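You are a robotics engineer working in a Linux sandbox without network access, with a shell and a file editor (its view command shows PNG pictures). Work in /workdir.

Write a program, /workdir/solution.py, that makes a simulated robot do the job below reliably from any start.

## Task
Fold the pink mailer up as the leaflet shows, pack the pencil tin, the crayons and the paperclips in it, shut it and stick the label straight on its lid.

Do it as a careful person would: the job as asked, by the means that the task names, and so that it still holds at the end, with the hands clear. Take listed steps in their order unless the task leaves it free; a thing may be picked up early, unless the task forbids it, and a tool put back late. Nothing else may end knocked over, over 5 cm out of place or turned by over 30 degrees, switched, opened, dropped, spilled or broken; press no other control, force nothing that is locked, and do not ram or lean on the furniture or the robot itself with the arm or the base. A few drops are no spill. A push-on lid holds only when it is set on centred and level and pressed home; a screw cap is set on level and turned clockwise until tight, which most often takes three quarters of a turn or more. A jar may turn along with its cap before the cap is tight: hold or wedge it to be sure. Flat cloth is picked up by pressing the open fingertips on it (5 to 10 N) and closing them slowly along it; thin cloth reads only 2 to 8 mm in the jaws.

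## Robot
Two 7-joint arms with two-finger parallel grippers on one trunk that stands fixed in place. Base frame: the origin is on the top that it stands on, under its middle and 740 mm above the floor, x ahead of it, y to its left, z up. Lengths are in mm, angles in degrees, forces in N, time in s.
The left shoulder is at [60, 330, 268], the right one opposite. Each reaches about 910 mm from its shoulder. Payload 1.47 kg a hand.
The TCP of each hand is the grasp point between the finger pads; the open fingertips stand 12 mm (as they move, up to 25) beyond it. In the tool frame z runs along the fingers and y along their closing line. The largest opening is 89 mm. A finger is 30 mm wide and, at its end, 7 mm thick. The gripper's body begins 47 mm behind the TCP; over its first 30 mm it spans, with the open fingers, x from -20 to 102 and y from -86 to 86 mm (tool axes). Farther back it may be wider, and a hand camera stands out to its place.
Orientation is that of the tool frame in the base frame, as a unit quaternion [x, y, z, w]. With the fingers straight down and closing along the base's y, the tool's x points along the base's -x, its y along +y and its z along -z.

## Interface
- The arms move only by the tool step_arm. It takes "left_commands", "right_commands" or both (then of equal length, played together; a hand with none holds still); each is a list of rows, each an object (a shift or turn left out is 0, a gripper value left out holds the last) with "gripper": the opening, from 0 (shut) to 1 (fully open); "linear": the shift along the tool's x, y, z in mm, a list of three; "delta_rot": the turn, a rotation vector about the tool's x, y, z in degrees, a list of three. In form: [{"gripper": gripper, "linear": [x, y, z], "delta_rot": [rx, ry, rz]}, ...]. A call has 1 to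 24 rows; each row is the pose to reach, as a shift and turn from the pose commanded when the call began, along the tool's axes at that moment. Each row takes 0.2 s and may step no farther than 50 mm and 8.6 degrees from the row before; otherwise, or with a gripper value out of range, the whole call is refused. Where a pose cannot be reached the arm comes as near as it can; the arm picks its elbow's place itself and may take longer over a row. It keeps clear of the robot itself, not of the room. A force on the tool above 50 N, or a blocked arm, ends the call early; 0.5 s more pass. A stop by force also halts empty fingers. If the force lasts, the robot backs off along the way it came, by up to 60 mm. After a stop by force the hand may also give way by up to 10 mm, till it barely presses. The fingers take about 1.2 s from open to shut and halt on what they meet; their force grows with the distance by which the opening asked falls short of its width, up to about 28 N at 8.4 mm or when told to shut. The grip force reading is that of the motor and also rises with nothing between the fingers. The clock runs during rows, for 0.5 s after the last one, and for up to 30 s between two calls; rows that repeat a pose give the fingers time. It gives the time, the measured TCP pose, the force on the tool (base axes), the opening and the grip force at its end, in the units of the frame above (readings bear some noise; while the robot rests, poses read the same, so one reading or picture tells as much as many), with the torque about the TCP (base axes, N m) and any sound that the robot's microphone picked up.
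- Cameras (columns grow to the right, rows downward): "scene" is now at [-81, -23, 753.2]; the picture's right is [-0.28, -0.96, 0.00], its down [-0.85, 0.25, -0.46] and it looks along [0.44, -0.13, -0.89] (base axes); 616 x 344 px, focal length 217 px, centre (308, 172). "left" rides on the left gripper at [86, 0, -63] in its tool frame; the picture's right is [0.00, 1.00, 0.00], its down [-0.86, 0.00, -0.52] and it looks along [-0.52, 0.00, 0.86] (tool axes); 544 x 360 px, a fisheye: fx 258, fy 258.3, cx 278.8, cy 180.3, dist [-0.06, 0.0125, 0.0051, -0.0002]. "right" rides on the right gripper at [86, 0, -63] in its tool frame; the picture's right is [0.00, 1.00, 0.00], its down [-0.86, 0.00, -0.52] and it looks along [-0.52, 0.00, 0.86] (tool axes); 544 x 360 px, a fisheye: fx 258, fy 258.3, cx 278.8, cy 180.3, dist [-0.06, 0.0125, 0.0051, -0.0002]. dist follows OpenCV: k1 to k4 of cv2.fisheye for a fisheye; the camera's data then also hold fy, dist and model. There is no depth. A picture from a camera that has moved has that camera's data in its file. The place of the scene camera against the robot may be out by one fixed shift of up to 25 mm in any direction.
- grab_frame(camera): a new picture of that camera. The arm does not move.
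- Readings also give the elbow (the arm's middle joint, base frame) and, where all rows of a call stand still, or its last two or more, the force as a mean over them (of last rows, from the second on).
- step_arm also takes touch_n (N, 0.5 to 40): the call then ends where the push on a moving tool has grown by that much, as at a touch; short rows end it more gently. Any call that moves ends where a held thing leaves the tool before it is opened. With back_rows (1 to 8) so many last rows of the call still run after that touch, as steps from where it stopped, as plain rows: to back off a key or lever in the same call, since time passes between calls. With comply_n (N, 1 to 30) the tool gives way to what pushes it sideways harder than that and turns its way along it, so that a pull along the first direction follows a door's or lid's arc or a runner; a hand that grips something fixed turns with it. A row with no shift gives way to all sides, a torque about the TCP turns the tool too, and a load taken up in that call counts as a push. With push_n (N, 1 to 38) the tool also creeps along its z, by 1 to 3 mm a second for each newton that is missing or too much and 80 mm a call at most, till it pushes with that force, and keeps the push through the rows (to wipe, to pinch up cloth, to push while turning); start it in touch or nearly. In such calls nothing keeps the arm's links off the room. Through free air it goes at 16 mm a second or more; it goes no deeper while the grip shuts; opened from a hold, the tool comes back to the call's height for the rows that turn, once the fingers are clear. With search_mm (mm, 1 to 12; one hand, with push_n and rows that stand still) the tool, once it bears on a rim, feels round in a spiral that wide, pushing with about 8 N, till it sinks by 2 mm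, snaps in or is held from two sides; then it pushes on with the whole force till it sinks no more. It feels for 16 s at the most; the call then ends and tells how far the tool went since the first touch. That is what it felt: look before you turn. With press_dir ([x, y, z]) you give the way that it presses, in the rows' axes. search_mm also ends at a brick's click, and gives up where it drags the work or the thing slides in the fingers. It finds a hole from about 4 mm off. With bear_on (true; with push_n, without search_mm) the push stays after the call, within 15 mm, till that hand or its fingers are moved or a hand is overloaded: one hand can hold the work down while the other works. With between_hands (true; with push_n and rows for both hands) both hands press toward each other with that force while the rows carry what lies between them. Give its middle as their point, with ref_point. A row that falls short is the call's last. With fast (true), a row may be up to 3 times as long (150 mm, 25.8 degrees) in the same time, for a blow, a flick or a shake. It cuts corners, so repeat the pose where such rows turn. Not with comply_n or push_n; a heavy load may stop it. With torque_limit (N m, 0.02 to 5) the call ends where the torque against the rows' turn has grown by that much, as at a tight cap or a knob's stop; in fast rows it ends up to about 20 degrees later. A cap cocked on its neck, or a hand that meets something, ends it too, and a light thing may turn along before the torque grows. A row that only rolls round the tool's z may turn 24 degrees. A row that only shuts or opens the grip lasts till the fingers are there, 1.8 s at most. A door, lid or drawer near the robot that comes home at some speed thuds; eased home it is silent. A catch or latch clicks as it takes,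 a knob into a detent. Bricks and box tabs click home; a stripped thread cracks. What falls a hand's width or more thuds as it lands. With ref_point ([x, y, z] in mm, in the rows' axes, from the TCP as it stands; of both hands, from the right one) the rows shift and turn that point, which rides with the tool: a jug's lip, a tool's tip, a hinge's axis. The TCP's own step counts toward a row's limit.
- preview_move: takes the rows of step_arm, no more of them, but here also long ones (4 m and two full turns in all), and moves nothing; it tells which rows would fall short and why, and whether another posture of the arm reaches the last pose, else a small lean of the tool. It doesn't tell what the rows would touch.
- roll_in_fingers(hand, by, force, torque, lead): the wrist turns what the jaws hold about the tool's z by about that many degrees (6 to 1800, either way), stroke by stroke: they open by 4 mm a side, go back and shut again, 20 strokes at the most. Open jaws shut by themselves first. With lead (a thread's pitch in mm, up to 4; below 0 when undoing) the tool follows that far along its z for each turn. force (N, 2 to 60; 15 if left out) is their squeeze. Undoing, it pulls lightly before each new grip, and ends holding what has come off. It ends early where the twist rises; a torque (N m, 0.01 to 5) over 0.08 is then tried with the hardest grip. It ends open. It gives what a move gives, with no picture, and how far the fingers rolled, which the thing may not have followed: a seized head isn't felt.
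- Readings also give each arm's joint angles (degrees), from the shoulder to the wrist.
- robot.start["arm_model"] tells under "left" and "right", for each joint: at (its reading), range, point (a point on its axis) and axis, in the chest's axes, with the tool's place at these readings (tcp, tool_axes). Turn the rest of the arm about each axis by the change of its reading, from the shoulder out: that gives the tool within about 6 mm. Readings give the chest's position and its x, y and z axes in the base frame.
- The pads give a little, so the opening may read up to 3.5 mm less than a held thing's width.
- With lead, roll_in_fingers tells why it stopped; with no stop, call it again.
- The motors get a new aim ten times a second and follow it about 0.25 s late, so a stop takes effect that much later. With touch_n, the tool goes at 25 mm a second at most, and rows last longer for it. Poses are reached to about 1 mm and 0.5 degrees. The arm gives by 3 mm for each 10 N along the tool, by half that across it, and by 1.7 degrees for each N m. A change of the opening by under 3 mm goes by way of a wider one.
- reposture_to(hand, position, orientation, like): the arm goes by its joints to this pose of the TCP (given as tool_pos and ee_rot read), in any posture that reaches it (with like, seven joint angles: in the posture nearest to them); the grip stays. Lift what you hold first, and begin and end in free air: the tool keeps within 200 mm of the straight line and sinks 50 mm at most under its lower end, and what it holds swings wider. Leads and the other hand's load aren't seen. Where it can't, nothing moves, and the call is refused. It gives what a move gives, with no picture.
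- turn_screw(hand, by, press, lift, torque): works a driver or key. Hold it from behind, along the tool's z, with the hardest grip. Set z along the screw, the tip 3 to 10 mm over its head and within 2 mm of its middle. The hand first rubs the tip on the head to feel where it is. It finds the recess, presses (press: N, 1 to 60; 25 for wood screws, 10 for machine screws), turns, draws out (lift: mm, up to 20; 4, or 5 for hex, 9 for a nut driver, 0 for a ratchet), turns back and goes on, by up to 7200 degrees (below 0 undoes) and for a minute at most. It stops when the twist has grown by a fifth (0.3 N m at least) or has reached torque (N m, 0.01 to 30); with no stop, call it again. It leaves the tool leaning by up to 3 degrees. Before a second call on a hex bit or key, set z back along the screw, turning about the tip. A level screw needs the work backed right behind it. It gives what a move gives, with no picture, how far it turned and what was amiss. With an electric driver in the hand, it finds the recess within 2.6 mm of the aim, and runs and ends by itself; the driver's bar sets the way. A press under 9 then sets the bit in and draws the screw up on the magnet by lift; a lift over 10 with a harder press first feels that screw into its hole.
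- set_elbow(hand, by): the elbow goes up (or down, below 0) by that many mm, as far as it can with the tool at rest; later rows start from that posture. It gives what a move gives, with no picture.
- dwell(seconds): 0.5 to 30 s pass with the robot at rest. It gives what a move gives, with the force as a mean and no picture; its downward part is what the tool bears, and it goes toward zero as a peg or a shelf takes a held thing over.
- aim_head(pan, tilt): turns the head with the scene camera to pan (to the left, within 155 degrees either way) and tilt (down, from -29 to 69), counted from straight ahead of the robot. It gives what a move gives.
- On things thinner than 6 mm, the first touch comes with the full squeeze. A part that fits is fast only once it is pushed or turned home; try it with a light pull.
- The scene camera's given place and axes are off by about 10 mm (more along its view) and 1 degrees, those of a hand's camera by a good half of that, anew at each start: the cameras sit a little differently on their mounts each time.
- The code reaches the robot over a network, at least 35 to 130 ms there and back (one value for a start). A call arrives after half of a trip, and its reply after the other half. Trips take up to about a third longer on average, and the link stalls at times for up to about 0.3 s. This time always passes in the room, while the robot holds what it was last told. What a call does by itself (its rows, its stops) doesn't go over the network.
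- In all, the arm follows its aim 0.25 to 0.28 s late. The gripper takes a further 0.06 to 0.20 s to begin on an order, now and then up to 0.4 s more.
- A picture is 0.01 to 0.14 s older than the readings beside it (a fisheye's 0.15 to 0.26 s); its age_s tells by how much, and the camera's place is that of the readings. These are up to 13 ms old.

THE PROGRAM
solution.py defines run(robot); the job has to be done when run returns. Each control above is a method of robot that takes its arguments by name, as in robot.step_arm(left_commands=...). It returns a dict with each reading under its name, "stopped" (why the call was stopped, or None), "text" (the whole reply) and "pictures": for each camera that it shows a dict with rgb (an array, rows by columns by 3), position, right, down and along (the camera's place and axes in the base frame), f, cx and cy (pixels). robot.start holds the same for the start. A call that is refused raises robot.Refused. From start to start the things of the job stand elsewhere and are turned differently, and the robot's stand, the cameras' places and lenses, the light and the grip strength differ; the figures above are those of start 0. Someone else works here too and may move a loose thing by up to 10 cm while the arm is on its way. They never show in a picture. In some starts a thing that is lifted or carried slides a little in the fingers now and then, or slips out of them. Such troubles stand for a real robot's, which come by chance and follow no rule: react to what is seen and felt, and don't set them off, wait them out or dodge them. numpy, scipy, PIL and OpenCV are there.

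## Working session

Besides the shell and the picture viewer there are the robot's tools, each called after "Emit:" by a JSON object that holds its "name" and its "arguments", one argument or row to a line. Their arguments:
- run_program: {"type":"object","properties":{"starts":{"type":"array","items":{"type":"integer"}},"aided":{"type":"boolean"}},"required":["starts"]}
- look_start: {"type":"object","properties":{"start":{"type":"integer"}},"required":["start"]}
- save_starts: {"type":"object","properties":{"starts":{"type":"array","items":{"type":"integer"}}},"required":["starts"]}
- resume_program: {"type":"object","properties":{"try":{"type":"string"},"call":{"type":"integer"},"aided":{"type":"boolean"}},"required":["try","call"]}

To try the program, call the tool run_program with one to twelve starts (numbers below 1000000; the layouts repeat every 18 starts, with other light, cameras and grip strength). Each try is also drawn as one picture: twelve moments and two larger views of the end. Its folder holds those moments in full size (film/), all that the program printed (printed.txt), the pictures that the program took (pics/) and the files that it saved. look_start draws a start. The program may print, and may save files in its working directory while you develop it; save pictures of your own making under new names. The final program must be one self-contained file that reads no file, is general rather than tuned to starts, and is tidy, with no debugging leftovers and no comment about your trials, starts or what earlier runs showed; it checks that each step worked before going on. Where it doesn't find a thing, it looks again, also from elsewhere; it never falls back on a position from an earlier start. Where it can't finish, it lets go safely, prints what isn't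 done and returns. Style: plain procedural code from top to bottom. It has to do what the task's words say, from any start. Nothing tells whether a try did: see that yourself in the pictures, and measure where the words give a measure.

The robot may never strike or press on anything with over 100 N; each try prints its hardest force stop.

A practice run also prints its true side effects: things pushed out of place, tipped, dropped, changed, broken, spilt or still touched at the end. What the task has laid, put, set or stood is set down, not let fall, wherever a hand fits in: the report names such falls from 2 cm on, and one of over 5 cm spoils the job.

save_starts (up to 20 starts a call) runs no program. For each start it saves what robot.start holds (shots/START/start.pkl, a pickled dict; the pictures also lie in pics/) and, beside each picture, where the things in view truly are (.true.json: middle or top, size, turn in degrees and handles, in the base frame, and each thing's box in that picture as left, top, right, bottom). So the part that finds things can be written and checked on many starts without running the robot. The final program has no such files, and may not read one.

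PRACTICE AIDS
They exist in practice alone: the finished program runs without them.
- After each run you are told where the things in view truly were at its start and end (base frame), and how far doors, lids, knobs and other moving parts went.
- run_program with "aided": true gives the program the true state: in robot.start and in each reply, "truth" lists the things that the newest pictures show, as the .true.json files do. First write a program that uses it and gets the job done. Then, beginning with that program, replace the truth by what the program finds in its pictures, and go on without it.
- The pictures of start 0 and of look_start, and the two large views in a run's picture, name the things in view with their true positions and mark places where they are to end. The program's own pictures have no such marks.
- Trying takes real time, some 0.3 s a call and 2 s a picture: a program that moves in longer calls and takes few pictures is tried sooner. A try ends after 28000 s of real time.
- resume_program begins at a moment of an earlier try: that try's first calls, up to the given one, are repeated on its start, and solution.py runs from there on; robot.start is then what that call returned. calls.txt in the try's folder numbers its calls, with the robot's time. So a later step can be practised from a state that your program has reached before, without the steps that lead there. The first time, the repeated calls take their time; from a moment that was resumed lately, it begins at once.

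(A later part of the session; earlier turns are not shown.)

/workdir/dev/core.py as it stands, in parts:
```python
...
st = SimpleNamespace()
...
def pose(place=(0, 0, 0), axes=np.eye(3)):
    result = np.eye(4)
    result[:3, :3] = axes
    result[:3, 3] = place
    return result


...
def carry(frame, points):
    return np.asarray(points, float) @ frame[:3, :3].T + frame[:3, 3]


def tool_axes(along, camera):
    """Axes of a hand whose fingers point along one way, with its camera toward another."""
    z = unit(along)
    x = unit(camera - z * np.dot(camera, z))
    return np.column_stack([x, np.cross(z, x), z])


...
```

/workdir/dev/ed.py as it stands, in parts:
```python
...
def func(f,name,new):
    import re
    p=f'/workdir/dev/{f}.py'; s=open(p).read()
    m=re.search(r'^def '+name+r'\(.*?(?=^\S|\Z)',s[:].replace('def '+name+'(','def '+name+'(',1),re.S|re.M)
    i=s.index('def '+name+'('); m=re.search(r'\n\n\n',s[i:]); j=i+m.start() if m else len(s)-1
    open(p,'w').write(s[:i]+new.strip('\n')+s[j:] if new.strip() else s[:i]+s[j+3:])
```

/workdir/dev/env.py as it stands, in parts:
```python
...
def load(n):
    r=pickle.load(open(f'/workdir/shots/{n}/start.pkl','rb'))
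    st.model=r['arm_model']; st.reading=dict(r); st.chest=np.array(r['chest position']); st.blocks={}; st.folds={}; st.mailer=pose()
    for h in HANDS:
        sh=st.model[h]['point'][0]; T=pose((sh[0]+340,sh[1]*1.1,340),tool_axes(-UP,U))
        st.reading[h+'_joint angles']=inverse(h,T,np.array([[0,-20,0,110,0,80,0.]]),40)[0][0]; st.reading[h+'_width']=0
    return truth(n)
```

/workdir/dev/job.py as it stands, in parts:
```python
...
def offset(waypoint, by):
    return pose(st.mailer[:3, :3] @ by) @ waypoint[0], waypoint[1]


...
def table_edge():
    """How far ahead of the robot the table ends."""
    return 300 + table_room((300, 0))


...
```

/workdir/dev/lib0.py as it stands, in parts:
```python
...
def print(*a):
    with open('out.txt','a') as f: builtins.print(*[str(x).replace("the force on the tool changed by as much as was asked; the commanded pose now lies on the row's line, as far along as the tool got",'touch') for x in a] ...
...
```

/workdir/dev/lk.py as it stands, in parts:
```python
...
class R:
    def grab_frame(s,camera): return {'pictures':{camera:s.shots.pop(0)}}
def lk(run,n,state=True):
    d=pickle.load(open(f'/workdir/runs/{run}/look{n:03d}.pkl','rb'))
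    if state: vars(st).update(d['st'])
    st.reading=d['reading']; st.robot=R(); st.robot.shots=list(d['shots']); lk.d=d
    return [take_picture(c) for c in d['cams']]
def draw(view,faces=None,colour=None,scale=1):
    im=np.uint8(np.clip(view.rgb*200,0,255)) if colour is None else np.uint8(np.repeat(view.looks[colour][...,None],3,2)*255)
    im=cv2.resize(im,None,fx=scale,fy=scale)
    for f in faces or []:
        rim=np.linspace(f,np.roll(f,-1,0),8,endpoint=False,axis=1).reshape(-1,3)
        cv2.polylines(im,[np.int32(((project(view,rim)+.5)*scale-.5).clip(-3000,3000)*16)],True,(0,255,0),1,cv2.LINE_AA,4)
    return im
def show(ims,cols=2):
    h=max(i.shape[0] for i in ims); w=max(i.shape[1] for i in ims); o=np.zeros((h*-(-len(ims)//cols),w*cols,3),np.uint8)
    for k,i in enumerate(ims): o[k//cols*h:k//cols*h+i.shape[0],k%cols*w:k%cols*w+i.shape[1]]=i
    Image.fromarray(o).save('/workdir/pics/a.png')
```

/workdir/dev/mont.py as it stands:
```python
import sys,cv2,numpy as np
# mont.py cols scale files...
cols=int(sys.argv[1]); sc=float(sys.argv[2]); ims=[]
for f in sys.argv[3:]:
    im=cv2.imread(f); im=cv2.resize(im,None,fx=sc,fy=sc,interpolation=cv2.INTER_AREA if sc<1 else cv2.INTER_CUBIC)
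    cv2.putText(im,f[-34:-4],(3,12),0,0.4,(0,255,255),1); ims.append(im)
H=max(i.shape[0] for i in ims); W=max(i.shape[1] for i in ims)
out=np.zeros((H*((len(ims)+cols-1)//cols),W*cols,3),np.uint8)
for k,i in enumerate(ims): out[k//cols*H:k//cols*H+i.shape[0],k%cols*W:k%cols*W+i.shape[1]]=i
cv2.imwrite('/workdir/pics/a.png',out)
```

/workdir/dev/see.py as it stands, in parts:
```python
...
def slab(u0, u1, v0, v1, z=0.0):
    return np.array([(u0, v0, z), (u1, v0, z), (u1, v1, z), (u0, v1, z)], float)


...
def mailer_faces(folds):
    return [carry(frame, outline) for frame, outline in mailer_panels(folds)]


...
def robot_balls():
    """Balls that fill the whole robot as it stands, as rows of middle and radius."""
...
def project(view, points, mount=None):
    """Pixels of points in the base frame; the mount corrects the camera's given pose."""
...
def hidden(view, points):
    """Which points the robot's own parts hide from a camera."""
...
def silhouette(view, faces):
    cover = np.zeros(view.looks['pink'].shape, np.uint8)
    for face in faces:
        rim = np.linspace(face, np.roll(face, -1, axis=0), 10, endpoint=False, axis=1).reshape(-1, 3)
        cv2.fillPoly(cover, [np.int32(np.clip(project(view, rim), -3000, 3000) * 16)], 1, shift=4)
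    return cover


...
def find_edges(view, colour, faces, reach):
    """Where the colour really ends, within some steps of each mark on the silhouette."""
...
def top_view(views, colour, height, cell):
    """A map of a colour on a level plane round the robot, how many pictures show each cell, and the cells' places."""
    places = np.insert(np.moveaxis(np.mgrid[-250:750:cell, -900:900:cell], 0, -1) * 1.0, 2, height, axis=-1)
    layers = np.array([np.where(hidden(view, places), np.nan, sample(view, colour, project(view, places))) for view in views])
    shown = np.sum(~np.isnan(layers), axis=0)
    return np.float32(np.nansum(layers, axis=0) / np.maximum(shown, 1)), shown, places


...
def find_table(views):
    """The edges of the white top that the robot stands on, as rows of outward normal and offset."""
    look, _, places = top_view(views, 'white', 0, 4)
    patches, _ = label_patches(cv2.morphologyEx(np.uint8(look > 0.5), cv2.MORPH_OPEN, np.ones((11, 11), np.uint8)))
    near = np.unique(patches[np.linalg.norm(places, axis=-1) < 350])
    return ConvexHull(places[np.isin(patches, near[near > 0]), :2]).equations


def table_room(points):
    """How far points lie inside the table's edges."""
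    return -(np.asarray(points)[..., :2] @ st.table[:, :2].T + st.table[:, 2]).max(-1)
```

```bash
cd /workdir; cat dev/see.py; cat dev/lk.py dev/env.py
```

```text
# ---------------------------------------------------------------- shapes

def slab(u0, u1, v0, v1, z=0.0):
    return np.array([(u0, v0, z), (u1, v0, z), (u1, v1, z), (u0, v1, z)], float)


def cuboid(length, breadth, height, v=0.0):
    foot, top = (slab(-length / 2, length / 2, v - breadth / 2, v + breadth / 2, z) for z in (0, height))
    return [top] + [np.array([foot[i - 1], foot[i], top[i], top[i - 1]]) for i in range(4)]


GOODS = {'crayons': ('yellow', (95, 48, 17)), 'paperclips': ('blue', (75, 48, 16)), 'pencil tin': ('green', (125, 50, 16))}
FEEDER = {'white': [slab(-50, 50, -50, 50, 75)], 'dark': cuboid(119, 108, 73.5, 37)}


def mailer_panels(folds):
    """Each panel's pose and its outline in the flat blank, for given angles of the creases."""
    def across(v, name):
        return turn_about((0, v, 1.5), np.sign(v) * folds.get(name, 0) * U)

    def along(u, name):
        return turn_about((side * u, 0, 1.5), -side * folds.get((name, side), 0) * V)

    front, back = across(-64, 'front'), across(64, 'back')
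    lid = back @ across(139, 'lid')
    ear = np.array([(104.5, 68), (165, 68), (165, 122), (140, 137), (104.5, 137)])
    wing = [(97, 142), (120, 148), (141, 166), (156, 184), (163.5, 202), (163.5, 236), (97, 259)]
    tuck = np.array([(-93, 264), (93, 264), (93, 320), (82, 333.5), (-82, 333.5), (-93, 320)])
    panels = [(pose(), slab(-108, 108, -64, 64)), (front, slab(-104.5, 104.5, -139, -64)),
              (back, slab(-104.5, 104.5, 64, 139)), (lid, slab(-97, 97, 139, 264)),
              (lid @ across(264, 'tuck'), tuck)]
    for side in (1, -1):
        outer = along(108, 'outer')
        ridge = outer @ along(183, 'ridge')
        panels += [(frame, np.array(outline)[:, :2] * (side, 1)) for frame, outline in (
            (front @ along(104.5, 'front ear'), ear * (1, -1)), (back @ along(104.5, 'back ear'), ear),
            (lid @ along(97, 'wing'), wing), (outer, slab(108, 183, -66, 66)), (ridge, slab(183, 190, -64, 64)),
            (ridge @ along(190, 'inner'), slab(190, 265.5, -60, 60)))]
    return [(frame, np.insert(outline[:, :2], 2, 1.5, axis=1)) for frame, outline in panels]


def mailer_faces(folds):
    return [carry(frame, outline) for frame, outline in mailer_panels(folds)]


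def mailer_blocks():
    return [(st.mailer @ frame @ pose((outline.max(0) + outline.min(0)) / 2), np.ptp(outline, axis=0) / 2, 2)
            for frame, outline in mailer_panels(st.folds) if carry(frame, outline)[:, 2].max() > 10]


# ---------------------------------------------------------------- seeing

def robot_balls():
    """Balls that fill the whole robot as it stands, as rows of middle and radius."""
    balls = [(-25, 0, z, 28) for z in range(60, 700, 25)] + [(-10, 0, 50, 62)]
    for hand in HANDS:
        middles, radii = limb_balls(hand, posture(hand)[None])
        balls += list(np.column_stack([middles[0], radii + 3]))
        balls += [(*st.model[hand]['point'][0][:2], z, 62) for z in range(30, 300, 60)]
    return np.array(balls)


def take_picture(camera):
    """A new picture, as how much each pixel looks like each of the job's colours, with the camera's data."""
    shot = st.robot.grab_frame(camera=camera)['pictures'][camera]
    rgb = cv2.GaussianBlur(shot['rgb'].astype(np.float32), (0, 0), 0.6)
    plain = (np.ptp(rgb, axis=2) < 0.22 * rgb.max(2)) & (rgb.min(2) > 0.45 * np.percentile(rgb, 90))
    if camera not in st.casts:
        unclipped = rgb[plain & (rgb.max(2) < 0.93 * np.percentile(rgb, 99))]
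        st.casts[camera] = np.median(unclipped / unclipped[:, 1:2], axis=0)
    rgb /= st.casts[camera] * (np.median(rgb[plain, 1]) if plain.mean() > 0.03 else np.percentile(rgb, 90))
    red, blue = (np.log((rgb[..., i] + 0.05) / (rgb[..., 1] + 0.05)) for i in (0, 2))
    rosy = red[(red > 0.06) & (blue > 0) & (rgb.max(2) > 0.4)]
    looks = {'pink': np.minimum(red / np.clip(np.median(np.append(rosy, 0.3)), 0.1, 0.3), (blue + 0.2) / 0.26),
             'green': np.minimum(-red, -blue) / 0.3,
             'yellow': np.minimum.reduce([-blue / 0.9, (-blue - 2 * red - 0.1) / 0.3, (red + 0.15) / 0.15]),
             'blue': np.minimum(-red / 0.25, blue / 0.35),
             'dark': np.minimum((0.78 - rgb.max(2)) / 0.35, 1.7 - (red - blue) / 0.2),
             'white': np.minimum((rgb.min(2) - 0.35) / 0.55, 2 - np.hypot(red, blue) / 0.11)}
    return SimpleNamespace(
        camera=camera, looks={colour: np.clip(look, 0, 1) for colour, look in looks.items()}, rgb=rgb,
        frame=pose(shot['position'], tool_axes(shot['along'], np.array(shot['right']))),
        focal=np.array([shot['f'], shot.get('fy', shot['f'])]), centre=np.array([shot['cx'], shot['cy']]),
        bend=shot.get('dist'), robot=robot_balls())


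def project(view, points, mount=None):
    """Pixels of points in the base frame; the mount corrects the camera's given pose."""
    mount = st.mounts[view.camera] if mount is None else mount
    local = carry(np.linalg.inv(view.frame @ pose(mount[:3], spin(mount[3:]))), points)
    if view.bend is None:
        return local[..., :2] / np.maximum(local[..., 2:], 1) * view.focal + view.centre
    radius = np.linalg.norm(local[..., :2], axis=-1, keepdims=True) + 1e-9
    angle = np.arctan2(radius, local[..., 2:])
    angle = angle * np.polyval([*view.bend[::-1], 1], np.minimum(angle, 1.5) ** 2)
    return local[..., :2] / radius * angle * view.focal + view.centre


def sample(view, colour, pixels):
    """How much the picture looks like a colour at these pixels; not a number outside the picture."""
    values = map_coordinates(view.looks[colour], np.moveaxis(pixels, -1, 0)[::-1], order=1, cval=np.nan)
    if view.bend is not None:
        values[np.linalg.norm((pixels - view.centre) / view.focal, axis=-1) > 1.04] = np.nan
    return values


def hidden(view, points):
    """Which points the robot's own parts hide from a camera."""
    eye = view.frame[:3, 3]
    far = np.linalg.norm(points - eye, axis=-1)
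    result = np.zeros(far.shape, bool)
    for *middle, radius in view.robot:
        tangent = np.sum((middle - eye) ** 2) - radius ** 2
        if tangent > 300:
            depth = (points - eye) @ (middle - eye) / far
            result |= (depth > np.sqrt(tangent)) & (depth < far)
    return result


def silhouette(view, faces):
    cover = np.zeros(view.looks['pink'].shape, np.uint8)
    for face in faces:
        rim = np.linspace(face, np.roll(face, -1, axis=0), 10, endpoint=False, axis=1).reshape(-1, 3)
        cv2.fillPoly(cover, [np.int32(np.clip(project(view, rim), -3000, 3000) * 16)], 1, shift=4)
    return cover


def outline_marks(view, faces):
    """Marks on the silhouette of some faces: weights on all the corners, pixels, and outward steps in the picture.

    A step is one pixel, or about a millimetre where the camera is close.
    """
    corners = np.vstack(faces)
    weights = np.split(np.eye(len(corners)), np.cumsum([len(face) for face in faces])[:-1])
    marks, ways = [], []
    for face in weights:
        for a, b in zip(face, np.roll(face, -1, axis=0)):
            count = int(np.linalg.norm((b - a) @ corners) / 5)
            marks += list(np.linspace(a, b, count + 2)[1:-1])
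            ways += [unit((b - a) @ corners)] * count
    points = marks @ corners
    pixels = project(view, points)
    steps = (project(view, points + ways) - pixels)[:, ::-1] * (1, -1)
    size = np.maximum(1, 300 / np.linalg.norm(points - view.frame[:3, 3], axis=1))
    steps *= (size / (np.linalg.norm(steps, axis=1) + 1e-9))[:, None]
    cover = np.float32(silhouette(view, faces))
    outward = sum(-np.sign(far) * map_coordinates(cover, (pixels + far * steps).T[::-1], order=0, mode='nearest')
                  for far in (-4, -2, 2, 4)) / 2
    keep = (abs(outward) == 1) & (size < 4) & ~hidden(view, points)
    return np.array(marks)[keep], pixels[keep], steps[keep] * outward[keep, None]


def find_edges(view, colour, faces, reach):
    """Where the colour really ends, within some steps of each mark on the silhouette."""
    marks, pixels, steps = outline_marks(view, faces)
    counts = np.arange(-reach - 3, reach + 3.1, 0.5)
    profiles = sample(view, colour, pixels[:, None] + counts[:, None] * steps[:, None])
    seen = ~np.isnan(profiles).any(1)
    windows = np.lib.stride_tricks.sliding_window_view(np.nan_to_num(profiles), 13, axis=1)
    drops = windows[..., :6].mean(2) - windows[..., 7:].mean(2)
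    best = np.argmax(drops - 0.2 * abs(counts[6:-6]) / reach, axis=1)
    window = windows[np.arange(len(best)), best]
    inside, outside = window[:, :3].max(1), window[:, -3:].min(1)
    found = seen & (inside - outside > 0.45)
    share = np.clip((window[found] - outside[found, None]) / (inside - outside)[found, None], 0, 1)
    offsets = counts[best[found] + 6] + (share.sum(1) - 6.5) / 2
    return SimpleNamespace(view=view, colour=colour, marks=marks[found], seen=seen.sum(),
                           pixels=pixels[found] + offsets[:, None] * steps[found],
                           normals=steps[found] / np.sum(steps[found] ** 2, axis=1, keepdims=True))


def fit_outline(views, model, guess, spread, reaches=(14, 8, 4, 3), calibrate=False):
    """Adjust a model's numbers till its faces, listed by colour, match the pictures, and the cameras' mounts if asked.

    Gives the numbers and the share of the silhouette in view that was found where the model has it.
    """
    count = len(guess)
    cameras = sorted({view.camera for view in views}) if calibrate else []
    numbers = np.concatenate([guess] + [st.mounts[camera] for camera in cameras])
    prior = np.concatenate([guess, np.zeros(6 * len(cameras))])
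    spread = np.concatenate([spread] + [np.repeat((15, 1) if camera == 'scene' else (5, 0.5), 3) for camera in cameras])

    def misses(numbers):
        mounts = dict(st.mounts, **dict(zip(cameras, numbers[count:].reshape(-1, 6))))
        corners = {colour: np.vstack(faces) for colour, faces in model(numbers[:count]).items()}
        return np.concatenate([
            np.sum((project(edge.view, edge.marks @ corners[edge.colour], mounts[edge.view.camera]) - edge.pixels)
                   * edge.normals, axis=1) for edge in edges])

    def costs(numbers):
        miss = misses(numbers) / softness
        return np.concatenate([np.sign(miss) * np.sqrt(np.log1p(miss ** 2)) * softness, 2 * (numbers - prior) / spread])

    for reach in reaches:
        edges = [find_edges(view, *part, reach) for part in model(numbers[:count]).items() for view in views]
        softness = reach / 4
        numbers = least_squares(costs, numbers, x_scale=spread, max_nfev=12).x
        st.mounts.update(zip(cameras, numbers[count:].reshape(-1, 6)))
    return numbers[:count], np.sum(abs(misses(numbers)) < 1.5) / max(sum(edge.seen for edge in edges), 20)


def top_view(views, colour, height, cell):
    """A map of a colour on a level plane round the robot, how many pictures show each cell, and the cells' places."""
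    places = np.insert(np.moveaxis(np.mgrid[-250:750:cell, -900:900:cell], 0, -1) * 1.0, 2, height, axis=-1)
    layers = np.array([np.where(hidden(view, places), np.nan, sample(view, colour, project(view, places))) for view in views])
    shown = np.sum(~np.isnan(layers), axis=0)
    return np.float32(np.nansum(layers, axis=0) / np.maximum(shown, 1)), shown, places


def search(views, parts, height, cell, count):
    """The few poses on a level plane where a pattern of (colour, faces, weight) fits best, as x, y and yaw."""
    maps = {}
    for colour in {part[0] for part in parts}:
        look, shown, places = top_view(views, colour, height, cell)
        maps[colour] = np.where(shown, look, np.float32(0.35))
    half = int(max(np.linalg.norm(np.vstack(faces)[:, :2], axis=1).max() for _, faces, _ in parts) / cell) + 2
    yaws = range(0, 360, 4)
    scores = np.repeat(-np.float32([table_room(places) < 0]), len(yaws), axis=0)
    for score, yaw in zip(scores, yaws):
        for colour, faces, weight in parts:
            pattern = np.zeros((2 * half + 1, 2 * half + 1), np.float32)
            for face in faces:
                cv2.fillPoly(pattern, [np.int32((carry(flat_pose(0, 0, yaw), face)[:, 1::-1] / cell + half) * 16)], 1, shift=4)
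            score += cv2.filter2D(maps[colour], -1, pattern * weight / pattern.sum(), borderType=cv2.BORDER_CONSTANT)
    guesses = []
    for _ in range(count):
        turn, row, column = np.unravel_index(np.argmax(scores), scores.shape)
        guesses.append(np.array([*places[row, column, :2], yaws[turn]]))
        scores[:, np.linalg.norm(places - places[row, column], axis=-1) < 80] = -np.inf
    return guesses


def lying(shape):
    """The model of a rigid thing on the table, whose numbers are its x, y and yaw."""
    return lambda numbers: {colour: [carry(flat_pose(*numbers), face) for face in faces] for colour, faces in shape.items()}


def find_table(views):
    """The edges of the white top that the robot stands on, as rows of outward normal and offset."""
    look, _, places = top_view(views, 'white', 0, 4)
    patches, _ = label_patches(cv2.morphologyEx(np.uint8(look > 0.5), cv2.MORPH_OPEN, np.ones((11, 11), np.uint8)))
    near = np.unique(patches[np.linalg.norm(places, axis=-1) < 350])
    return ConvexHull(places[np.isin(patches, near[near > 0]), :2]).equations


def table_room(points):
    """How far points lie inside the table's edges."""
    return -(np.asarray(points)[..., :2] @ st.table[:, :2].T + st.table[:, 2]).max(-1)
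"""offline access to lookNNN.pkl"""
import sys,pickle,numpy as np,cv2
sys.path.insert(0,'/workdir'); import solution as S
from solution import *
from PIL import Image
class R:
    def grab_frame(s,camera): return {'pictures':{camera:s.shots.pop(0)}}
def lk(run,n,state=True):
    d=pickle.load(open(f'/workdir/runs/{run}/look{n:03d}.pkl','rb'))
    if state: vars(st).update(d['st'])
    st.reading=d['reading']; st.robot=R(); st.robot.shots=list(d['shots']); lk.d=d
    return [take_picture(c) for c in d['cams']]
def draw(view,faces=None,colour=None,scale=1):
    im=np.uint8(np.clip(view.rgb*200,0,255)) if colour is None else np.uint8(np.repeat(view.looks[colour][...,None],3,2)*255)
    im=cv2.resize(im,None,fx=scale,fy=scale)
    for f in faces or []:
        rim=np.linspace(f,np.roll(f,-1,0),8,endpoint=False,axis=1).reshape(-1,3)
        cv2.polylines(im,[np.int32(((project(view,rim)+.5)*scale-.5).clip(-3000,3000)*16)],True,(0,255,0),1,cv2.LINE_AA,4)
    return im
def show(ims,cols=2):
    h=max(i.shape[0] for i in ims); w=max(i.shape[1] for i in ims); o=np.zeros((h*-(-len(ims)//cols),w*cols,3),np.uint8)
    for k,i in enumerate(ims): o[k//cols*h:k//cols*h+i.shape[0],k%cols*w:k%cols*w+i.shape[1]]=i
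    Image.fromarray(o).save('/workdir/pics/a.png')
import sys,pickle,json,glob,numpy as np
sys.path.insert(0,'/workdir')
import solution as S
from solution import *
def truth(s):
    T={}
    for f in glob.glob(f'/workdir/runs/014_start{s}/*.pkl'):
        try:
            d=pickle.load(open(f,'rb'))
            for t in (d[2].values() if isinstance(d[2],dict) else d[2]): T[t['name']]=t
        except Exception as e: pass
    for f in glob.glob(f'/workdir/shots/{s}/pics/*.true.json'):
        for t in json.load(open(f))['things']: T[t['name']]=t
    return T
def load(n):
    r=pickle.load(open(f'/workdir/shots/{n}/start.pkl','rb'))
    st.model=r['arm_model']; st.reading=dict(r); st.chest=np.array(r['chest position']); st.blocks={}; st.folds={}; st.mailer=pose()
    for h in HANDS:
        sh=st.model[h]['point'][0]; T=pose((sh[0]+340,sh[1]*1.1,340),tool_axes(-UP,U))
        st.reading[h+'_joint angles']=inverse(h,T,np.array([[0,-20,0,110,0,80,0.]]),40)[0][0]; st.reading[h+'_width']=0
    return truth(n)
```

```bash
cd /workdir; ls runs/065_start76/look0[0-3]*; cat > /tmp/a.py <<'E'
import sys; sys.path.insert(0,'dev')
from lk import *
v=lk('065_start76',35)
v=lk('065_start76',9,False)
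print(st.table.round(2), table_edge())
ims=[draw(x) for x in v]
look_,_,pl=top_view(v,'white',0,4)
ims.append(np.uint8(np.repeat(look_[::-1,::-1,None],3,2)*255))
show(ims)
E
python /tmp/a.py
```

```text
runs/065_start76/look009.pkl
runs/065_start76/look012.pkl
runs/065_start76/look015.pkl
runs/065_start76/look018.pkl
runs/065_start76/look022.pkl
runs/065_start76/look025.pkl
runs/065_start76/look028.pkl
runs/065_start76/look035.pkl
[[-1.0000e+00  0.0000e+00 -2.5000e+02]
 [ 1.0000e+00 -0.0000e+00 -4.2200e+02]
 [ 7.1000e-01 -7.1000e-01 -5.9821e+02]
 [ 8.3000e-01  5.6000e-01 -3.9060e+02]
 [-0.0000e+00 -1.0000e+00 -4.3200e+02]
 [ 1.0000e-02 -1.0000e+00 -4.3069e+02]
 [ 0.0000e+00  1.0000e+00 -7.6800e+02]
 [ 4.5000e-01  8.9000e-01 -6.6456e+02]] 422.0
```

View /workdir/pics/a.png

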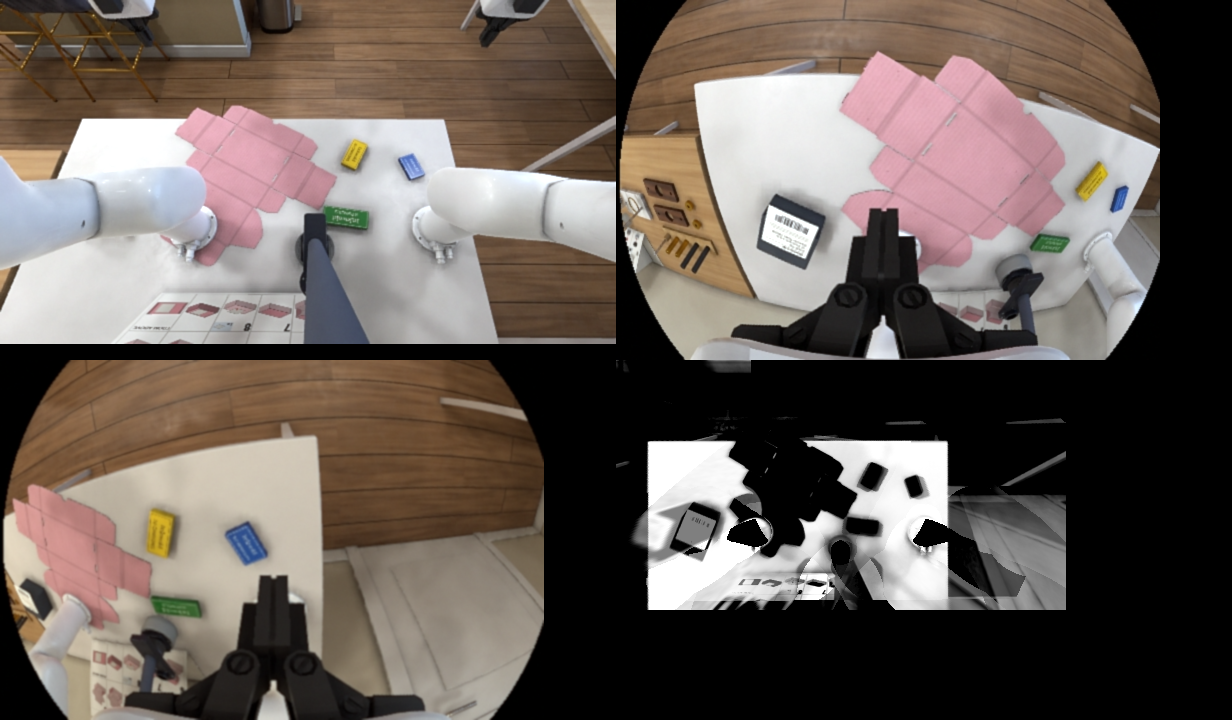

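```bash
cd /workdir; cat > /tmp/e.py <<'E'
import sys; sys.path.insert(0,'dev')
from ed import *
func('dev/see.py','find_table','''def find_table(views):
    """The edges of the white top that the robot stands on, as rows of outward normal and offset."""
    (white, _, places), (pink, _, _) = (top_view(views, colour, 0, 4) for colour in ('white', 'pink'))
    bare = cv2.morphologyEx(np.uint8(white > 0.5), cv2.MORPH_OPEN, np.ones((11, 11), np.uint8))
    patches, _ = label_patches(bare | cv2.dilate(np.uint8(pink > 0.7), np.ones((7, 7), np.uint8)))
    near = np.unique(patches[np.linalg.norm(places, axis=-1) < 350])
    return ConvexHull(places[np.isin(patches * bare, near[near > 0]), :2]).equations
''')
E
cat dev/ed.py; python /tmp/e.py; ./b core see job dbg
cat > /tmp/a.py <<'E'
import sys,glob,os; sys.path.insert(0,'dev')
from lk import *
for d in sorted(glob.glob('runs/06[0-9]_start*'),key=lambda d:int(d.split('start')[1])%18):
    L=sorted(glob.glob(d+'/look*.pkl'))
    if len(L)<8: continue
    run=os.path.basename(d); ns=[int(l[-7:-4]) for l in L]
    lk(run,ns[7]); old=st.table.copy(); v=lk(run,ns[0],False)
    def ext():
        return [int(x) for x in (table_edge(),*(next((y for y in range(0,s*900,s*4) if table_room((table_edge()-25,y))<0),0) for s in(1,-1)))]
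    a=ext(); st.table=find_table(v); print(int(run.split('start')[1])%18,run,a,ext())
E
python /tmp/a.py
```

```text
def rep(f,a,b,n=1):
    p=f'/workdir/dev/{f}.py'; s=open(p).read()
    assert s.count(a)>=1, ('missing',a)
    assert n!=1 or s.count(a)==1, ('many',a)
    open(p,'w').write(s.replace(a,b))
def func(f,name,new):
    import re
    p=f'/workdir/dev/{f}.py'; s=open(p).read()
    m=re.search(r'^def '+name+r'\(.*?(?=^\S|\Z)',s[:].replace('def '+name+'(','def '+name+'(',1),re.S|re.M)
    i=s.index('def '+name+'('); m=re.search(r'\n\n\n',s[i:]); j=i+m.start() if m else len(s)-1
    open(p,'w').write(s[:i]+new.strip('\n')+s[j:] if new.strip() else s[:i]+s[j+3:])
00:11:49
0 063_start54 [426, 476, -744] [426, 476, -744]
1 060_start1 [426, 468, -744] [426, 468, -744]
1 061_start1 [426, 468, -748] [426, 468, -748]
1 063_start55 [426, 480, -740] [426, 480, -740]
1 062_start37 [430, 472, -744] [430, 472, -744]
2 062_start38 [426, 476, -744] [426, 476, -744]
2 065_start74 [426, 472, -740] [426, 472, -740]
3 061_start3 [425, 668, -536] [425, 668, -536]
3 060_start3 [425, 668, -536] [425, 668, -536]
4 065_start76 [422, 112, -432] [422, 112, -432]
4 060_start4 [426, 772, -436] [426, 772, -436]
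5 065_start77 [426, 472, -744] [426, 472, -744]
5 061_start5 [426, 472, -744] [426, 472, -744]
5 060_start5 [426, 472, -744] [426, 472, -744]
5 062_start41 [426, 472, -748] [426, 472, -748]
6 063_start60 [426, 772, -436] [426, 772, -436]
6 065_start78 [426, 772, -432] [426, 772, -432]
6 062_start42 [426, 776, -432] [426, 776, -432]
7 062_start7 [426, 772, -436] [426, 772, -436]
7 060_start7 [426, 772, -436] [426, 772, -436]
7 061_start7 [426, 772, -436] [426, 772, -436]
8 060_start8 [378, 420, -796] [378, 420, -796]
8 065_start80 [378, 428, -792] [378, 428, -792]
8 061_start8 [378, 420, -796] [378, 420, -796]
9 063_start63 [430, 672, -536] [430, 672, -536]
9 062_start45 [426, 672, -560] [426, 672, -560]
9 065_start81 [426, 672, -532] [426, 672, -532]
10 062_start46 [426, 772, -428] [426, 772, -428]
10 063_start64 [426, 768, -440] [426, 768, -440]
11 065_start83 [426, 768, -440] [426, 768, -440]
11 063_start65 [426, 772, -432] [426, 772, -432]
12 062_start48 [426, 772, -432] [426, 772, -432]
12 063_start66 [426, 776, -428] [426, 776, -428]
13 065_start85 [426, 772, -432] [426, 772, -432]
13 063_start67 [426, 772, -468] [426, 772, -468]
13 062_start49 [427, 772, -436] [427, 772, -436]
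13 060_start13 [426, 776, -432] [426, 776, -432]
14 062_start14 [426, 472, -744] [426, 472, -744]
14 060_start14 [426, 472, -744] [426, 472, -744]
14 065_start86 [426, 472, -744] [426, 472, -744]
14 061_start14 [426, 472, -744] [426, 472, -744]
16 063_start70 [377, 420, -792] [377, 420, -792]
16 062_start52 [377, 428, -788] [377, 428, -788]
17 063_start71 [426, 772, -432] [426, 772, -432]
17 065_start89 [426, 772, -432] [426, 772, -432]
17 062_start53 [426, 772, -436] [426, 772, -436]Traceback (most recent call last):
  File "/tmp/e.py", line 3, in <module>
    func('dev/see.py','find_table','''def find_table(views):
    ~~~~^^^^^^^^^^^^^^^^^^^^^^^^^^^^^^^^^^^^^^^^^^^^^^^^^^^^
        """The edges of the white top that the robot stands on, as rows of outward normal and offset."""
        ^^^^^^^^^^^^^^^^^^^^^^^^^^^^^^^^^^^^^^^^^^^^^^^^^^^^^^^^^^^^^^^^^^^^^^^^^^^^^^^^^^^^^^^^^^^^^^^^
    ...<4 lines>...
        return ConvexHull(places[np.isin(patches * bare, near[near > 0]), :2]).equations
        ^^^^^^^^^^^^^^^^^^^^^^^^^^^^^^^^^^^^^^^^^^^^^^^^^^^^^^^^^^^^^^^^^^^^^^^^^^^^^^^^
    ''')
    ^^^^
  File "/workdir/dev/ed.py", line 8, in func
    p=f'/workdir/dev/{f}.py'; s=open(p).read()
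                                ~~~~^^^
FileNotFoundError: [Errno 2] No such file or directory: '/workdir/dev/dev/see.py.py'
```

```bash
cd /workdir; sed -i "s#'dev/see.py'#'see'#" /tmp/e.py; python /tmp/e.py; ./b core see job dbg; sed -i 's/; print(int(run.split(.start.)\[1\])%18,run,a,ext())/\n    if a!=ext(): print(run,a,ext())/' /tmp/a.py; python /tmp/a.py
cat > /tmp/b.py <<'E'
import sys; sys.path.insert(0,'dev')
from lk import *
lk('065_start76',35); V_=lk('065_start76',9,False)
for n in (12,15,18): V_+=lk('065_start76',n,False)
F=[carry(st.mailer,f) for f in mailer_faces({})]
show([draw(x,None,'pink') for x in V_[:4]]+[draw(x,None,c) for x in V_[1:2] for c in('white','dark')],2)
for x in V_:
    e=find_edges(x,'pink',F,3); print(x.camera,e.seen,len(e.marks))
E
python /tmp/b.py; grep -h "spot maile\|spot label" runs/06[235]_start*/out.txt | awk '$1=="#29"||$1=="#9"{print $1,$4,$6}' | sort | uniq -c | awk '{printf "%s:%s%s x%s  ", $2,substr($3,1,1),$4,$1}'
```

```text
00:12:16
065_start76 [422, 112, -432] [422, 772, -432]
061_start5 [426, 472, -744] [430, 472, -744]
063_start70 [377, 420, -792] [378, 420, -792]
062_start52 [377, 428, -788] [378, 428, -788]
scene 169 146
left 300 300
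right 312 48
left 214 212
left 304 301
left 192 188
#29:lq0.25 x1  #29:lq0.55 x1  #29:lq0.59 x2  #29:lq0.61 x3  #29:lq0.62 x8  #29:lq0.63 x1  #29:lq0.64 x2  #29:lq0.65 x1  #29:lq0.67 x3  #29:lq0.68 x2  #29:lq0.69 x1  #29:lq0.70 x1  #29:lq0.71 x2  #29:lq0.72 x1  #29:lq0.76 x1  #29:lq0.78 x1  #29:lq0.81 x1  #29:mq0.62 x1  #29:mq0.93 x1  #29:mq0.94 x1  #29:mq0.95 x9  #29:mq0.96 x11  #29:mq0.97 x6  #29:mq0.98 x3  #9:mq0.62 x1  #9:mq0.91 x1  #9:mq0.92 x2  #9:mq0.93 x3  #9:mq0.94 x5  #9:mq0.95 x6  #9:mq0.96 x6  #9:mq0.97 x7  #9:mq0.98 x1  
```

View /workdir/pics/a.png

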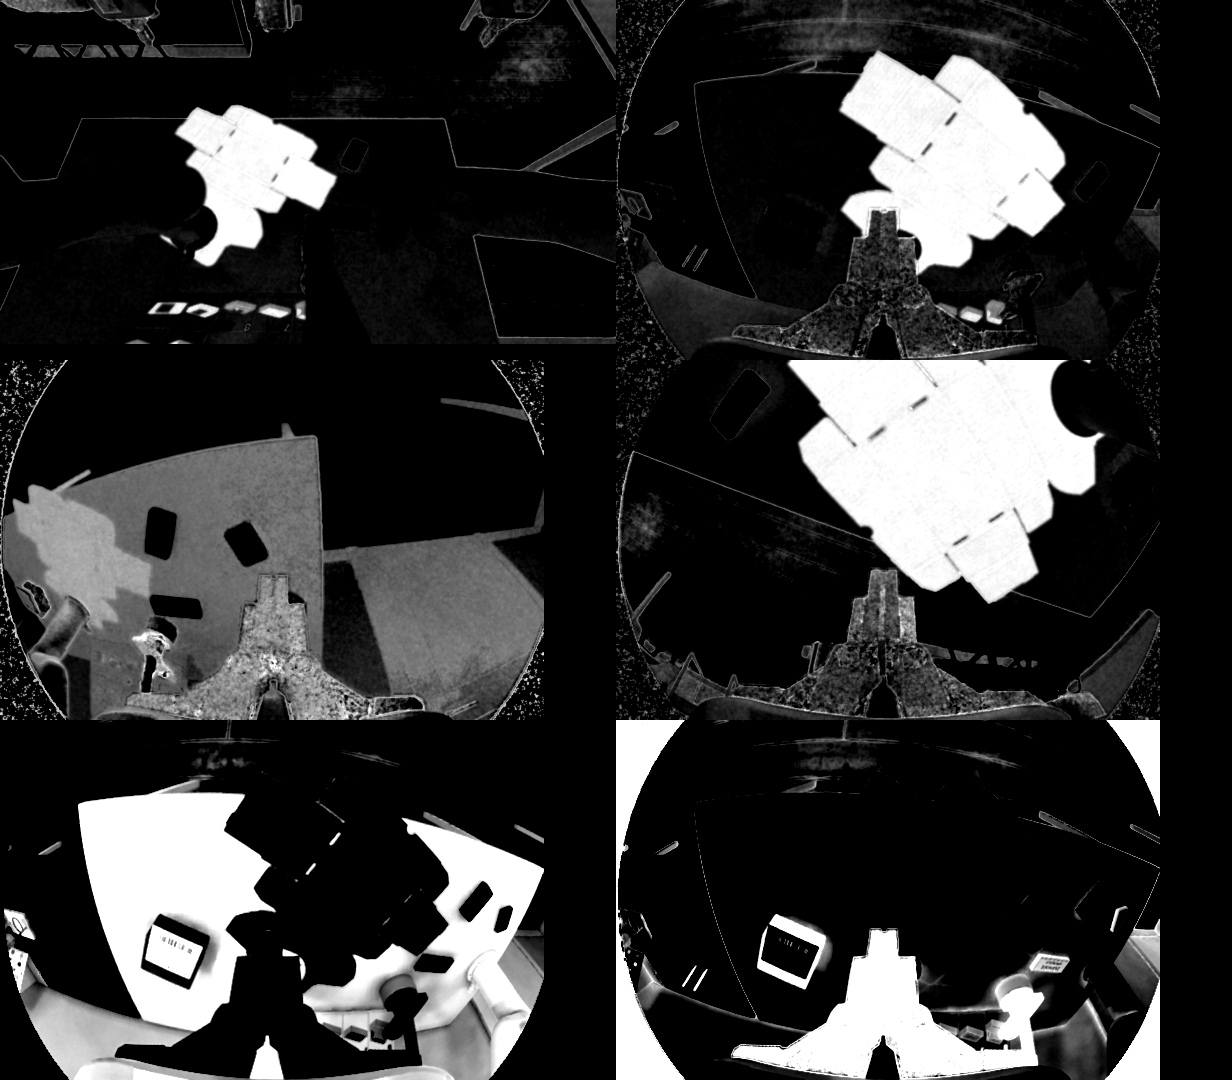

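```bash
cd /workdir; cat > /tmp/c.py <<'E'
import sys,glob,os; sys.path.insert(0,'dev')
from lk import *
out={}
for d in sorted(glob.glob('runs/06[0-9]_start*'),key=lambda d:int(d.split('start')[1])):
    L=sorted(glob.glob(d+'/look*.pkl')); s=int(d.split('start')[1])
    if len(L)<8 or s in out: continue
    run=os.path.basename(d); ns=[int(l[-7:-4]) for l in L]
    lk(run,ns[7]); st.casts={}; V_=sum((lk(run,n,False) for n in ns[:7]),[])
    import pickle; st.mailer=pickle.load(open(L[1],'rb'))['frame']
    F=[carry(st.mailer,f) for f in mailer_faces({})]
    row=[]
    for cam in ('scene','left','right'):
        E=[find_edges(x,'pink',F,3) for x in V_ if x.camera==cam]
        x=[x for x in V_ if x.camera==cam][0]
        m=silhouette(x,F)>0; t=(silhouette(x,[slab(150,370,-400,400)])>0)&~m&(x.rgb.min(2)>.5)
        row.append((sum(len(e.marks) for e in E)/sum(e.seen for e in E),np.percentile(x.looks['pink'][t],80),np.percentile(x.looks['white'][t],20),*st.casts[cam][[0,2]]))
    out[s]=np.array(row)
pickle.dump(out,open(sys.argv[1],'wb'))
E
python /tmp/c.py /tmp/old.pkl
cat > /tmp/e.py <<'E'
import sys; sys.path.insert(0,'dev')
from ed import *
func('see','take_picture','''def colour_cast(view, rgb):
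    """A camera's colour cast, from the bare table between the robot's arms: that is less red than the card on it."""
    places = np.insert(np.mgrid[0:340:6, -400:400:6].reshape(2, -1).T, 2, 0, axis=1)
    pixels = project(view, places[~hidden(view, places)]).T[::-1]
    colours = np.transpose([map_coordinates(channel, pixels, order=0) for channel in np.moveaxis(rgb, 2, 0)])
    colours = colours[colours.min(1) > 0.5 * np.percentile(colours, 90)]
    casts = colours / colours[:, 1:2]
    bare = abs(casts[:, 0] - np.percentile(casts[:, 0], 12)) < 0.07
    return np.median(casts[bare & (colours.max(1) <= np.median(colours[bare].max(1)))], axis=0)


def take_picture(camera):
    """A new picture, as how much each pixel looks like each of the job's colours, with the camera's data."""
    shot = st.robot.grab_frame(camera=camera)['pictures'][camera]
    view = SimpleNamespace(
        camera=camera, frame=pose(shot['position'], tool_axes(shot['along'], np.array(shot['right']))), robot=robot_balls(),
        focal=np.array([shot['f'], shot.get('fy', shot['f'])]), centre=np.array([shot['cx'], shot['cy']]), bend=shot.get('dist'))
    rgb = cv2.GaussianBlur(shot['rgb'].astype(np.float32), (0, 0), 0.6)
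    if camera not in st.casts:
        st.casts[camera] = colour_cast(view, rgb)
    rgb /= st.casts[camera]
    plain = (np.ptp(rgb, axis=2) < 0.15 * rgb.max(2)) & (rgb.min(2) > 0.45 * np.percentile(rgb, 90))
    rgb /= np.median(rgb[plain, 1]) if plain.mean() > 0.03 else np.percentile(rgb, 90)
    red, blue = (np.log((rgb[..., i] + 0.05) / (rgb[..., 1] + 0.05)) for i in (0, 2))
    rosy = red[(red > 0.06) & (blue > 0) & (rgb.max(2) > 0.4)]
    looks = {'pink': np.minimum(red / np.clip(np.median(np.append(rosy, 0.3)), 0.1, 0.3), (blue + 0.2) / 0.26),
             'green': np.minimum(-red, -blue) / 0.3,
             'yellow': np.minimum.reduce([-blue / 0.9, (-blue - 2 * red - 0.1) / 0.3, (red + 0.15) / 0.15]),
             'blue': np.minimum(-red / 0.25, blue / 0.35),
             'dark': np.minimum((0.78 - rgb.max(2)) / 0.35, 1.7 - (red - blue) / 0.2),
             'white': np.minimum((rgb.min(2) - 0.35) / 0.55, 2 - np.hypot(red, blue) / 0.11)}
    view.rgb = rgb
    view.looks = {colour: np.clip(look, 0, 1) for colour, look in looks.items()}
    return view
''')
E
python /tmp/e.py; ./b core see job dbg; python /tmp/c.py /tmp/new.pkl
cat > /tmp/d.py <<'E'
import pickle,numpy as np
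o=pickle.load(open('/tmp/old.pkl','rb')); n=pickle.load(open('/tmp/new.pkl','rb'))
np.set_printoptions(precision=2,suppress=True,linewidth=200)
O=np.array(list(o.values())).reshape(-1,5); N=np.array(list(n.values())).reshape(-1,5); K=[(s,c) for s in o for c in 'slr']
print(O.min(0),O.mean(0),O.max(0)); print(N.min(0),N.mean(0),N.max(0))
for k,a,b in zip(K,O,N):
    if abs(a-b)[:3].max()>.15 or abs(a-b)[3:].max()>.04 or b[0]<.8: print(k,a,b)
E
python /tmp/d.py
```

```text
00:13:34
[0.26 0.   0.81 1.   0.92] [0.96 0.01 1.   1.09 0.99] [1.   0.44 1.   1.22 1.09]
[0.81 0.   0.92 0.99 0.89] [0.96 0.01 1.   1.08 0.99] [1.   0.05 1.   1.29 1.09]
(76, 'r') [0.26 0.44 0.81 1.22 0.99] [0.99 0.   1.   1.29 0.89]
```

```bash
cd /workdir; python dev/lg.py runs/065_start83 30 48 j | cut -c1-250; sed -n 10,18p runs/065_start83/out.txt | cut -c1-160; grep -h "feel_edge" runs/065_start*/out.txt | cut -c1-130 | awk '$2+0<130'
```

```text
#45 79s feel_edge left bite6 z1.0 d(1,1,0.5)  L[1.1,-11.5,-1.1] R[-9.7,-4.6,46.4]
#47 85s prise left NO d(1,7,0.4)  R[-0.2,0.8,2.7]
#59 100s spot maile ok q0.97 d(1,-0,0.1)  
#59 100s choose_workplace 1 380,160,90 gap30 d(1,-0,0.1)  
#67 116s spot maile ok q0.98 d(1,-1,0.2)  R[-2.6,-0.6,29.7]
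#77 131s feel_edge left bite9 z2.2 d(2,0,0.5) F3 L[1.7,-12.7,-0.1] R[-1.7,1.6,29.0]
#79 137s prise left ok d(2,1,0.6) F20 R[-1.1,3.3,30.8]
#83 146s raise_front_wall 1 d(3,2,0.2) F89 L[0.2,0.5,4.1]
#85 155s move_to_workplace 1 d(4,0,0.0)  
#45 79s feel_edge right bite6 z1.3 d(-0,0,-0.2)  L[0.1,3.5,31.3] R[-1.0,-15.4,0.1]
#69 113s feel_edge right bite7 z1.3 d(0,-1,0.2)  L[1.7,3.0,30.3] R[-3.4,-15.6,0.6]
#46 82s feel_edge left bite7 z0.2 d(-0,1,0.2)  L[2.6,-11.9,0.9] R[-0.6,0.8,28.3]
#48 86s feel_edge right bite9 z1.5 d(0,1,0.3) F3 L[1.6,1.7,29.1] R[-4.4,-11.8,-0.5]
#71 117s feel_edge left bite3 z-1.8 d(-0,-1,0.1)  L[0.1,-12.4,-3.9] R[-2.4,1.3,30.1]
#45 79s feel_edge left bite6 z1.0 d(1,1,0.5)  L[1.1,-11.5,-1.1] R[-9.7,-4.6,46.4]
#71 118s feel_edge left bite6 z2.0 d(0,-2,0.5)  L[0.8,-11.0,-0.3] R[-2.5,-1.2,30.8]
#47 81s feel_edge right bite7 z1.0 d(-1,-0,-0.1)  L[1.9,-0.0,28.9] R[-1.1,-10.6,-0.4]
#47 82s feel_edge left bite10 z1.9 d(-1,2,0.1)  L[0.5,-12.3,-0.2] R[-0.8,1.0,29.7]Traceback (most recent call last):
  File "/workdir/dev/lg.py", line 5, in <module>
    d='/workdir/runs/'+sys.argv[1]; L=pickle.load(open(d+'/log.pkl','rb')); EV,ST=pickle.load(open(d+'/ev.pkl','rb'))
                                                  ~~~~^^^^^^^^^^^^^^^^^^^
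FileNotFoundError: [Errno 2] No such file or directory: '/workdir/runs/runs/065_start83/log.pkl'
```

```bash
cd /workdir; python dev/lg.py 065_start83 30 48 j | cut -c1-250; grep -h "prise" runs/065_start*/out.txt | cut -c1-100 | grep NO
```

```text
30 repo 59 R tip[14.7,52.2,139.3] w0 F[0.4,-1.4,-0.5] [68,-4,2,144,-19,12,-154]    
31 step 60 R tip[17.5,52.6,15.7] w0 F[0.1,0.4,0.0] [100,24,-39,138,-65,-13,-106]    
32 step 63 R tip[18.0,53.1,9.7] w0 F[-3.8,-0.7,22.2] [105,27,-44,138,-62,-18,-107] push_n comply_n   
33 step 65 L tip[292.2,10.6,328.2] w89 F[-0.2,-0.1,0.2] [-6,-27,0,124,0,83,0]    
34 repo 68 L tip[30.0,-108.2,113.8] w89 F[-0.5,0.1,-0.1] [35,-1,3,136,1,49,99]    
35 dwel 69     
38 step 70 L tip[32.5,-110.7,10.9] w89 F[-0.6,0.5,0.0] [39,13,-1,139,2,32,98]    
39 step 72 L tip[32.0,-106.5,7.7] w89 F[0.3,0.7,0.2] [39,13,-1,140,2,31,98]    
40 step 72 L tip[30.9,-102.3,5.6] w89 F[-0.3,0.7,-0.4] [39,13,-1,141,2,30,98]    
41 step 73 L tip[30.8,-99.3,3.9] w89 F[0.1,-0.5,-0.1] [39,13,-1,141,2,30,98]    
42 step 75 L tip[30.4,-98.8,3.6] w89 F[-0.3,-0.0,0.1] [39,13,-1,141,2,30,98]    
43 step 76 L tip[30.1,-98.2,3.2] w89 F[0.8,-0.7,1.9] [40,13,-1,142,2,29,98]    
44 step 78 L tip[30.4,-95.4,3.3] w89 F[0.3,-2.6,1.8] [40,12,-1,142,2,29,98]    
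45 step 79 L tip[30.6,-94.2,3.8] w89 F[1.1,-11.5,-1.1] [40,12,-1,143,2,28,98]   stopped in row 5 (right hand): the force 
46 step 83 L tip[30.7,-66.5,50.4] w89 F[-0.1,0.0,0.0] [40,0,0,147,1,37,99]    
47 step 85 L tip[31.5,-100.9,38.7] w89 F[-0.2,-0.9,-0.7] [39,8,-1,140,1,36,98]    
48 step 86 L tip[30.4,-102.2,63.8] w89 F[0.2,-0.7,0.1] [39,4,-1,140,1,40,98]    
#47 85s prise left NO d(1,7,0.4)  R[-0.2,0.8,2.7]
```

```bash
cd /workdir; ls runs/064* runs/064*/pics; ls runs/014_start15 runs/*start15 | head -40; cat /tmp/k.py
```

```text
runs/064_start33:
pics

runs/064_start33/pics:
000_left.json
000_left.png
000_right.json
000_right.png
000_scene.json
000_scene.png
runs/003_start15:
pics

runs/004_start15:
calls.txt
film
film.png
pics
printed.txt
solution.py
import sys; sys.path.insert(0,'/workdir/dev')
from env import *
T=load(15); np.set_printoptions(precision=0,suppress=True,linewidth=200)
F=flat_pose(288,-464,-87); c=np.vstack(sum(FEEDER.values(),[])); st.blocks['label']=F@pose((c.max(0)+c.min(0))/2),np.ptp(c,axis=0)/2,0
st.blocks['leaflet']=pose((452,-125,0),spin(V*26.6))@pose((20,0,148)),np.array((20,210,148)),0
def ph(name,s):
    if name=='hold': return [[above(pushing(np.array((s*176,-8,3)),UP,leaning(s*U,28,-V)),h) for h in (130,0)]]
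    if name=='bear':
        b=[behind_ear(s,1,a) for a in (-44,0,60,110,152)]; return [[offset(b[0],(s*50,15,10))]+b]
    if name=='fear':
        b=[behind_ear(s,-1,a) for a in (0,60,152)]; return [[offset(b[0],(0,-45,85)),offset(b[0],(0,-42,20)),offset(b[0],(0,-24,0))]+b]
    if name=='side': return [[on_edge(side_flap(s,-34),0,4,bite=-14),under_side(s,172,9,15,70),under_side(s,162,3),under_side(s,113,108)],[astride_side(s,275,60,45,64),astride_side(s,110,58,45,64),astride_side(s,110,9,0,12)]]
    if name=='lid': return [[on_back(s,a,246) for a in (68,90)]]
    if name=='tuck': return [[on_tuck_flap(s,0,0,70,100)]+[on_tuck_flap(s,-a/14,a,0) for a in (0,45,90,132)]]
    if name=='wing':
        b=[behind_wing(s,a) for a in (0,50,110,170)]; return [[offset(b[0],(s*55,42,20)),offset(b[0],(0,42,0))]+b]
    if name=='label': return [[laying(1,c,90),laying(1,c,0),laying(1,c,0,10,45)] for c in (1,)]
names='hold bear fear side lid tuck wing label'.split()
print(' '*14,*[f'{n:>15}' for n in names])
for x in map(int,sys.argv[1:]):
  for y,yaw in ((0,90),(-60,90),(-115,95)):
    st.mailer=flat_pose(x,y,yaw); out=[]
    for n in names:
        o=''
        for s in (1,-1):
            P=ph(n,s); o+='%4.0f/%-3.0f'%(max(-99,min(rate_postures(hand_on(s),p)[1][0] for p in P)),min(99,min(hand_room(p,[*st.blocks.values(),*robot_blocks()]) for p in P)))
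        out.append(o)
    print(f'{x} {y:4d} {yaw}  ',''.join(out),flush=True)ls: cannot access 'runs/014_start15': No such file or directory
```

```bash
cd /workdir; python dev/mont.py 2 1.3 runs/064_start33/pics/000_scene.png runs/064_start33/pics/000_left.png runs/064_start33/pics/000_right.png runs/004_start15/film/$(ls runs/004_start15/film | tail -1)
```

```text
(no output)
```

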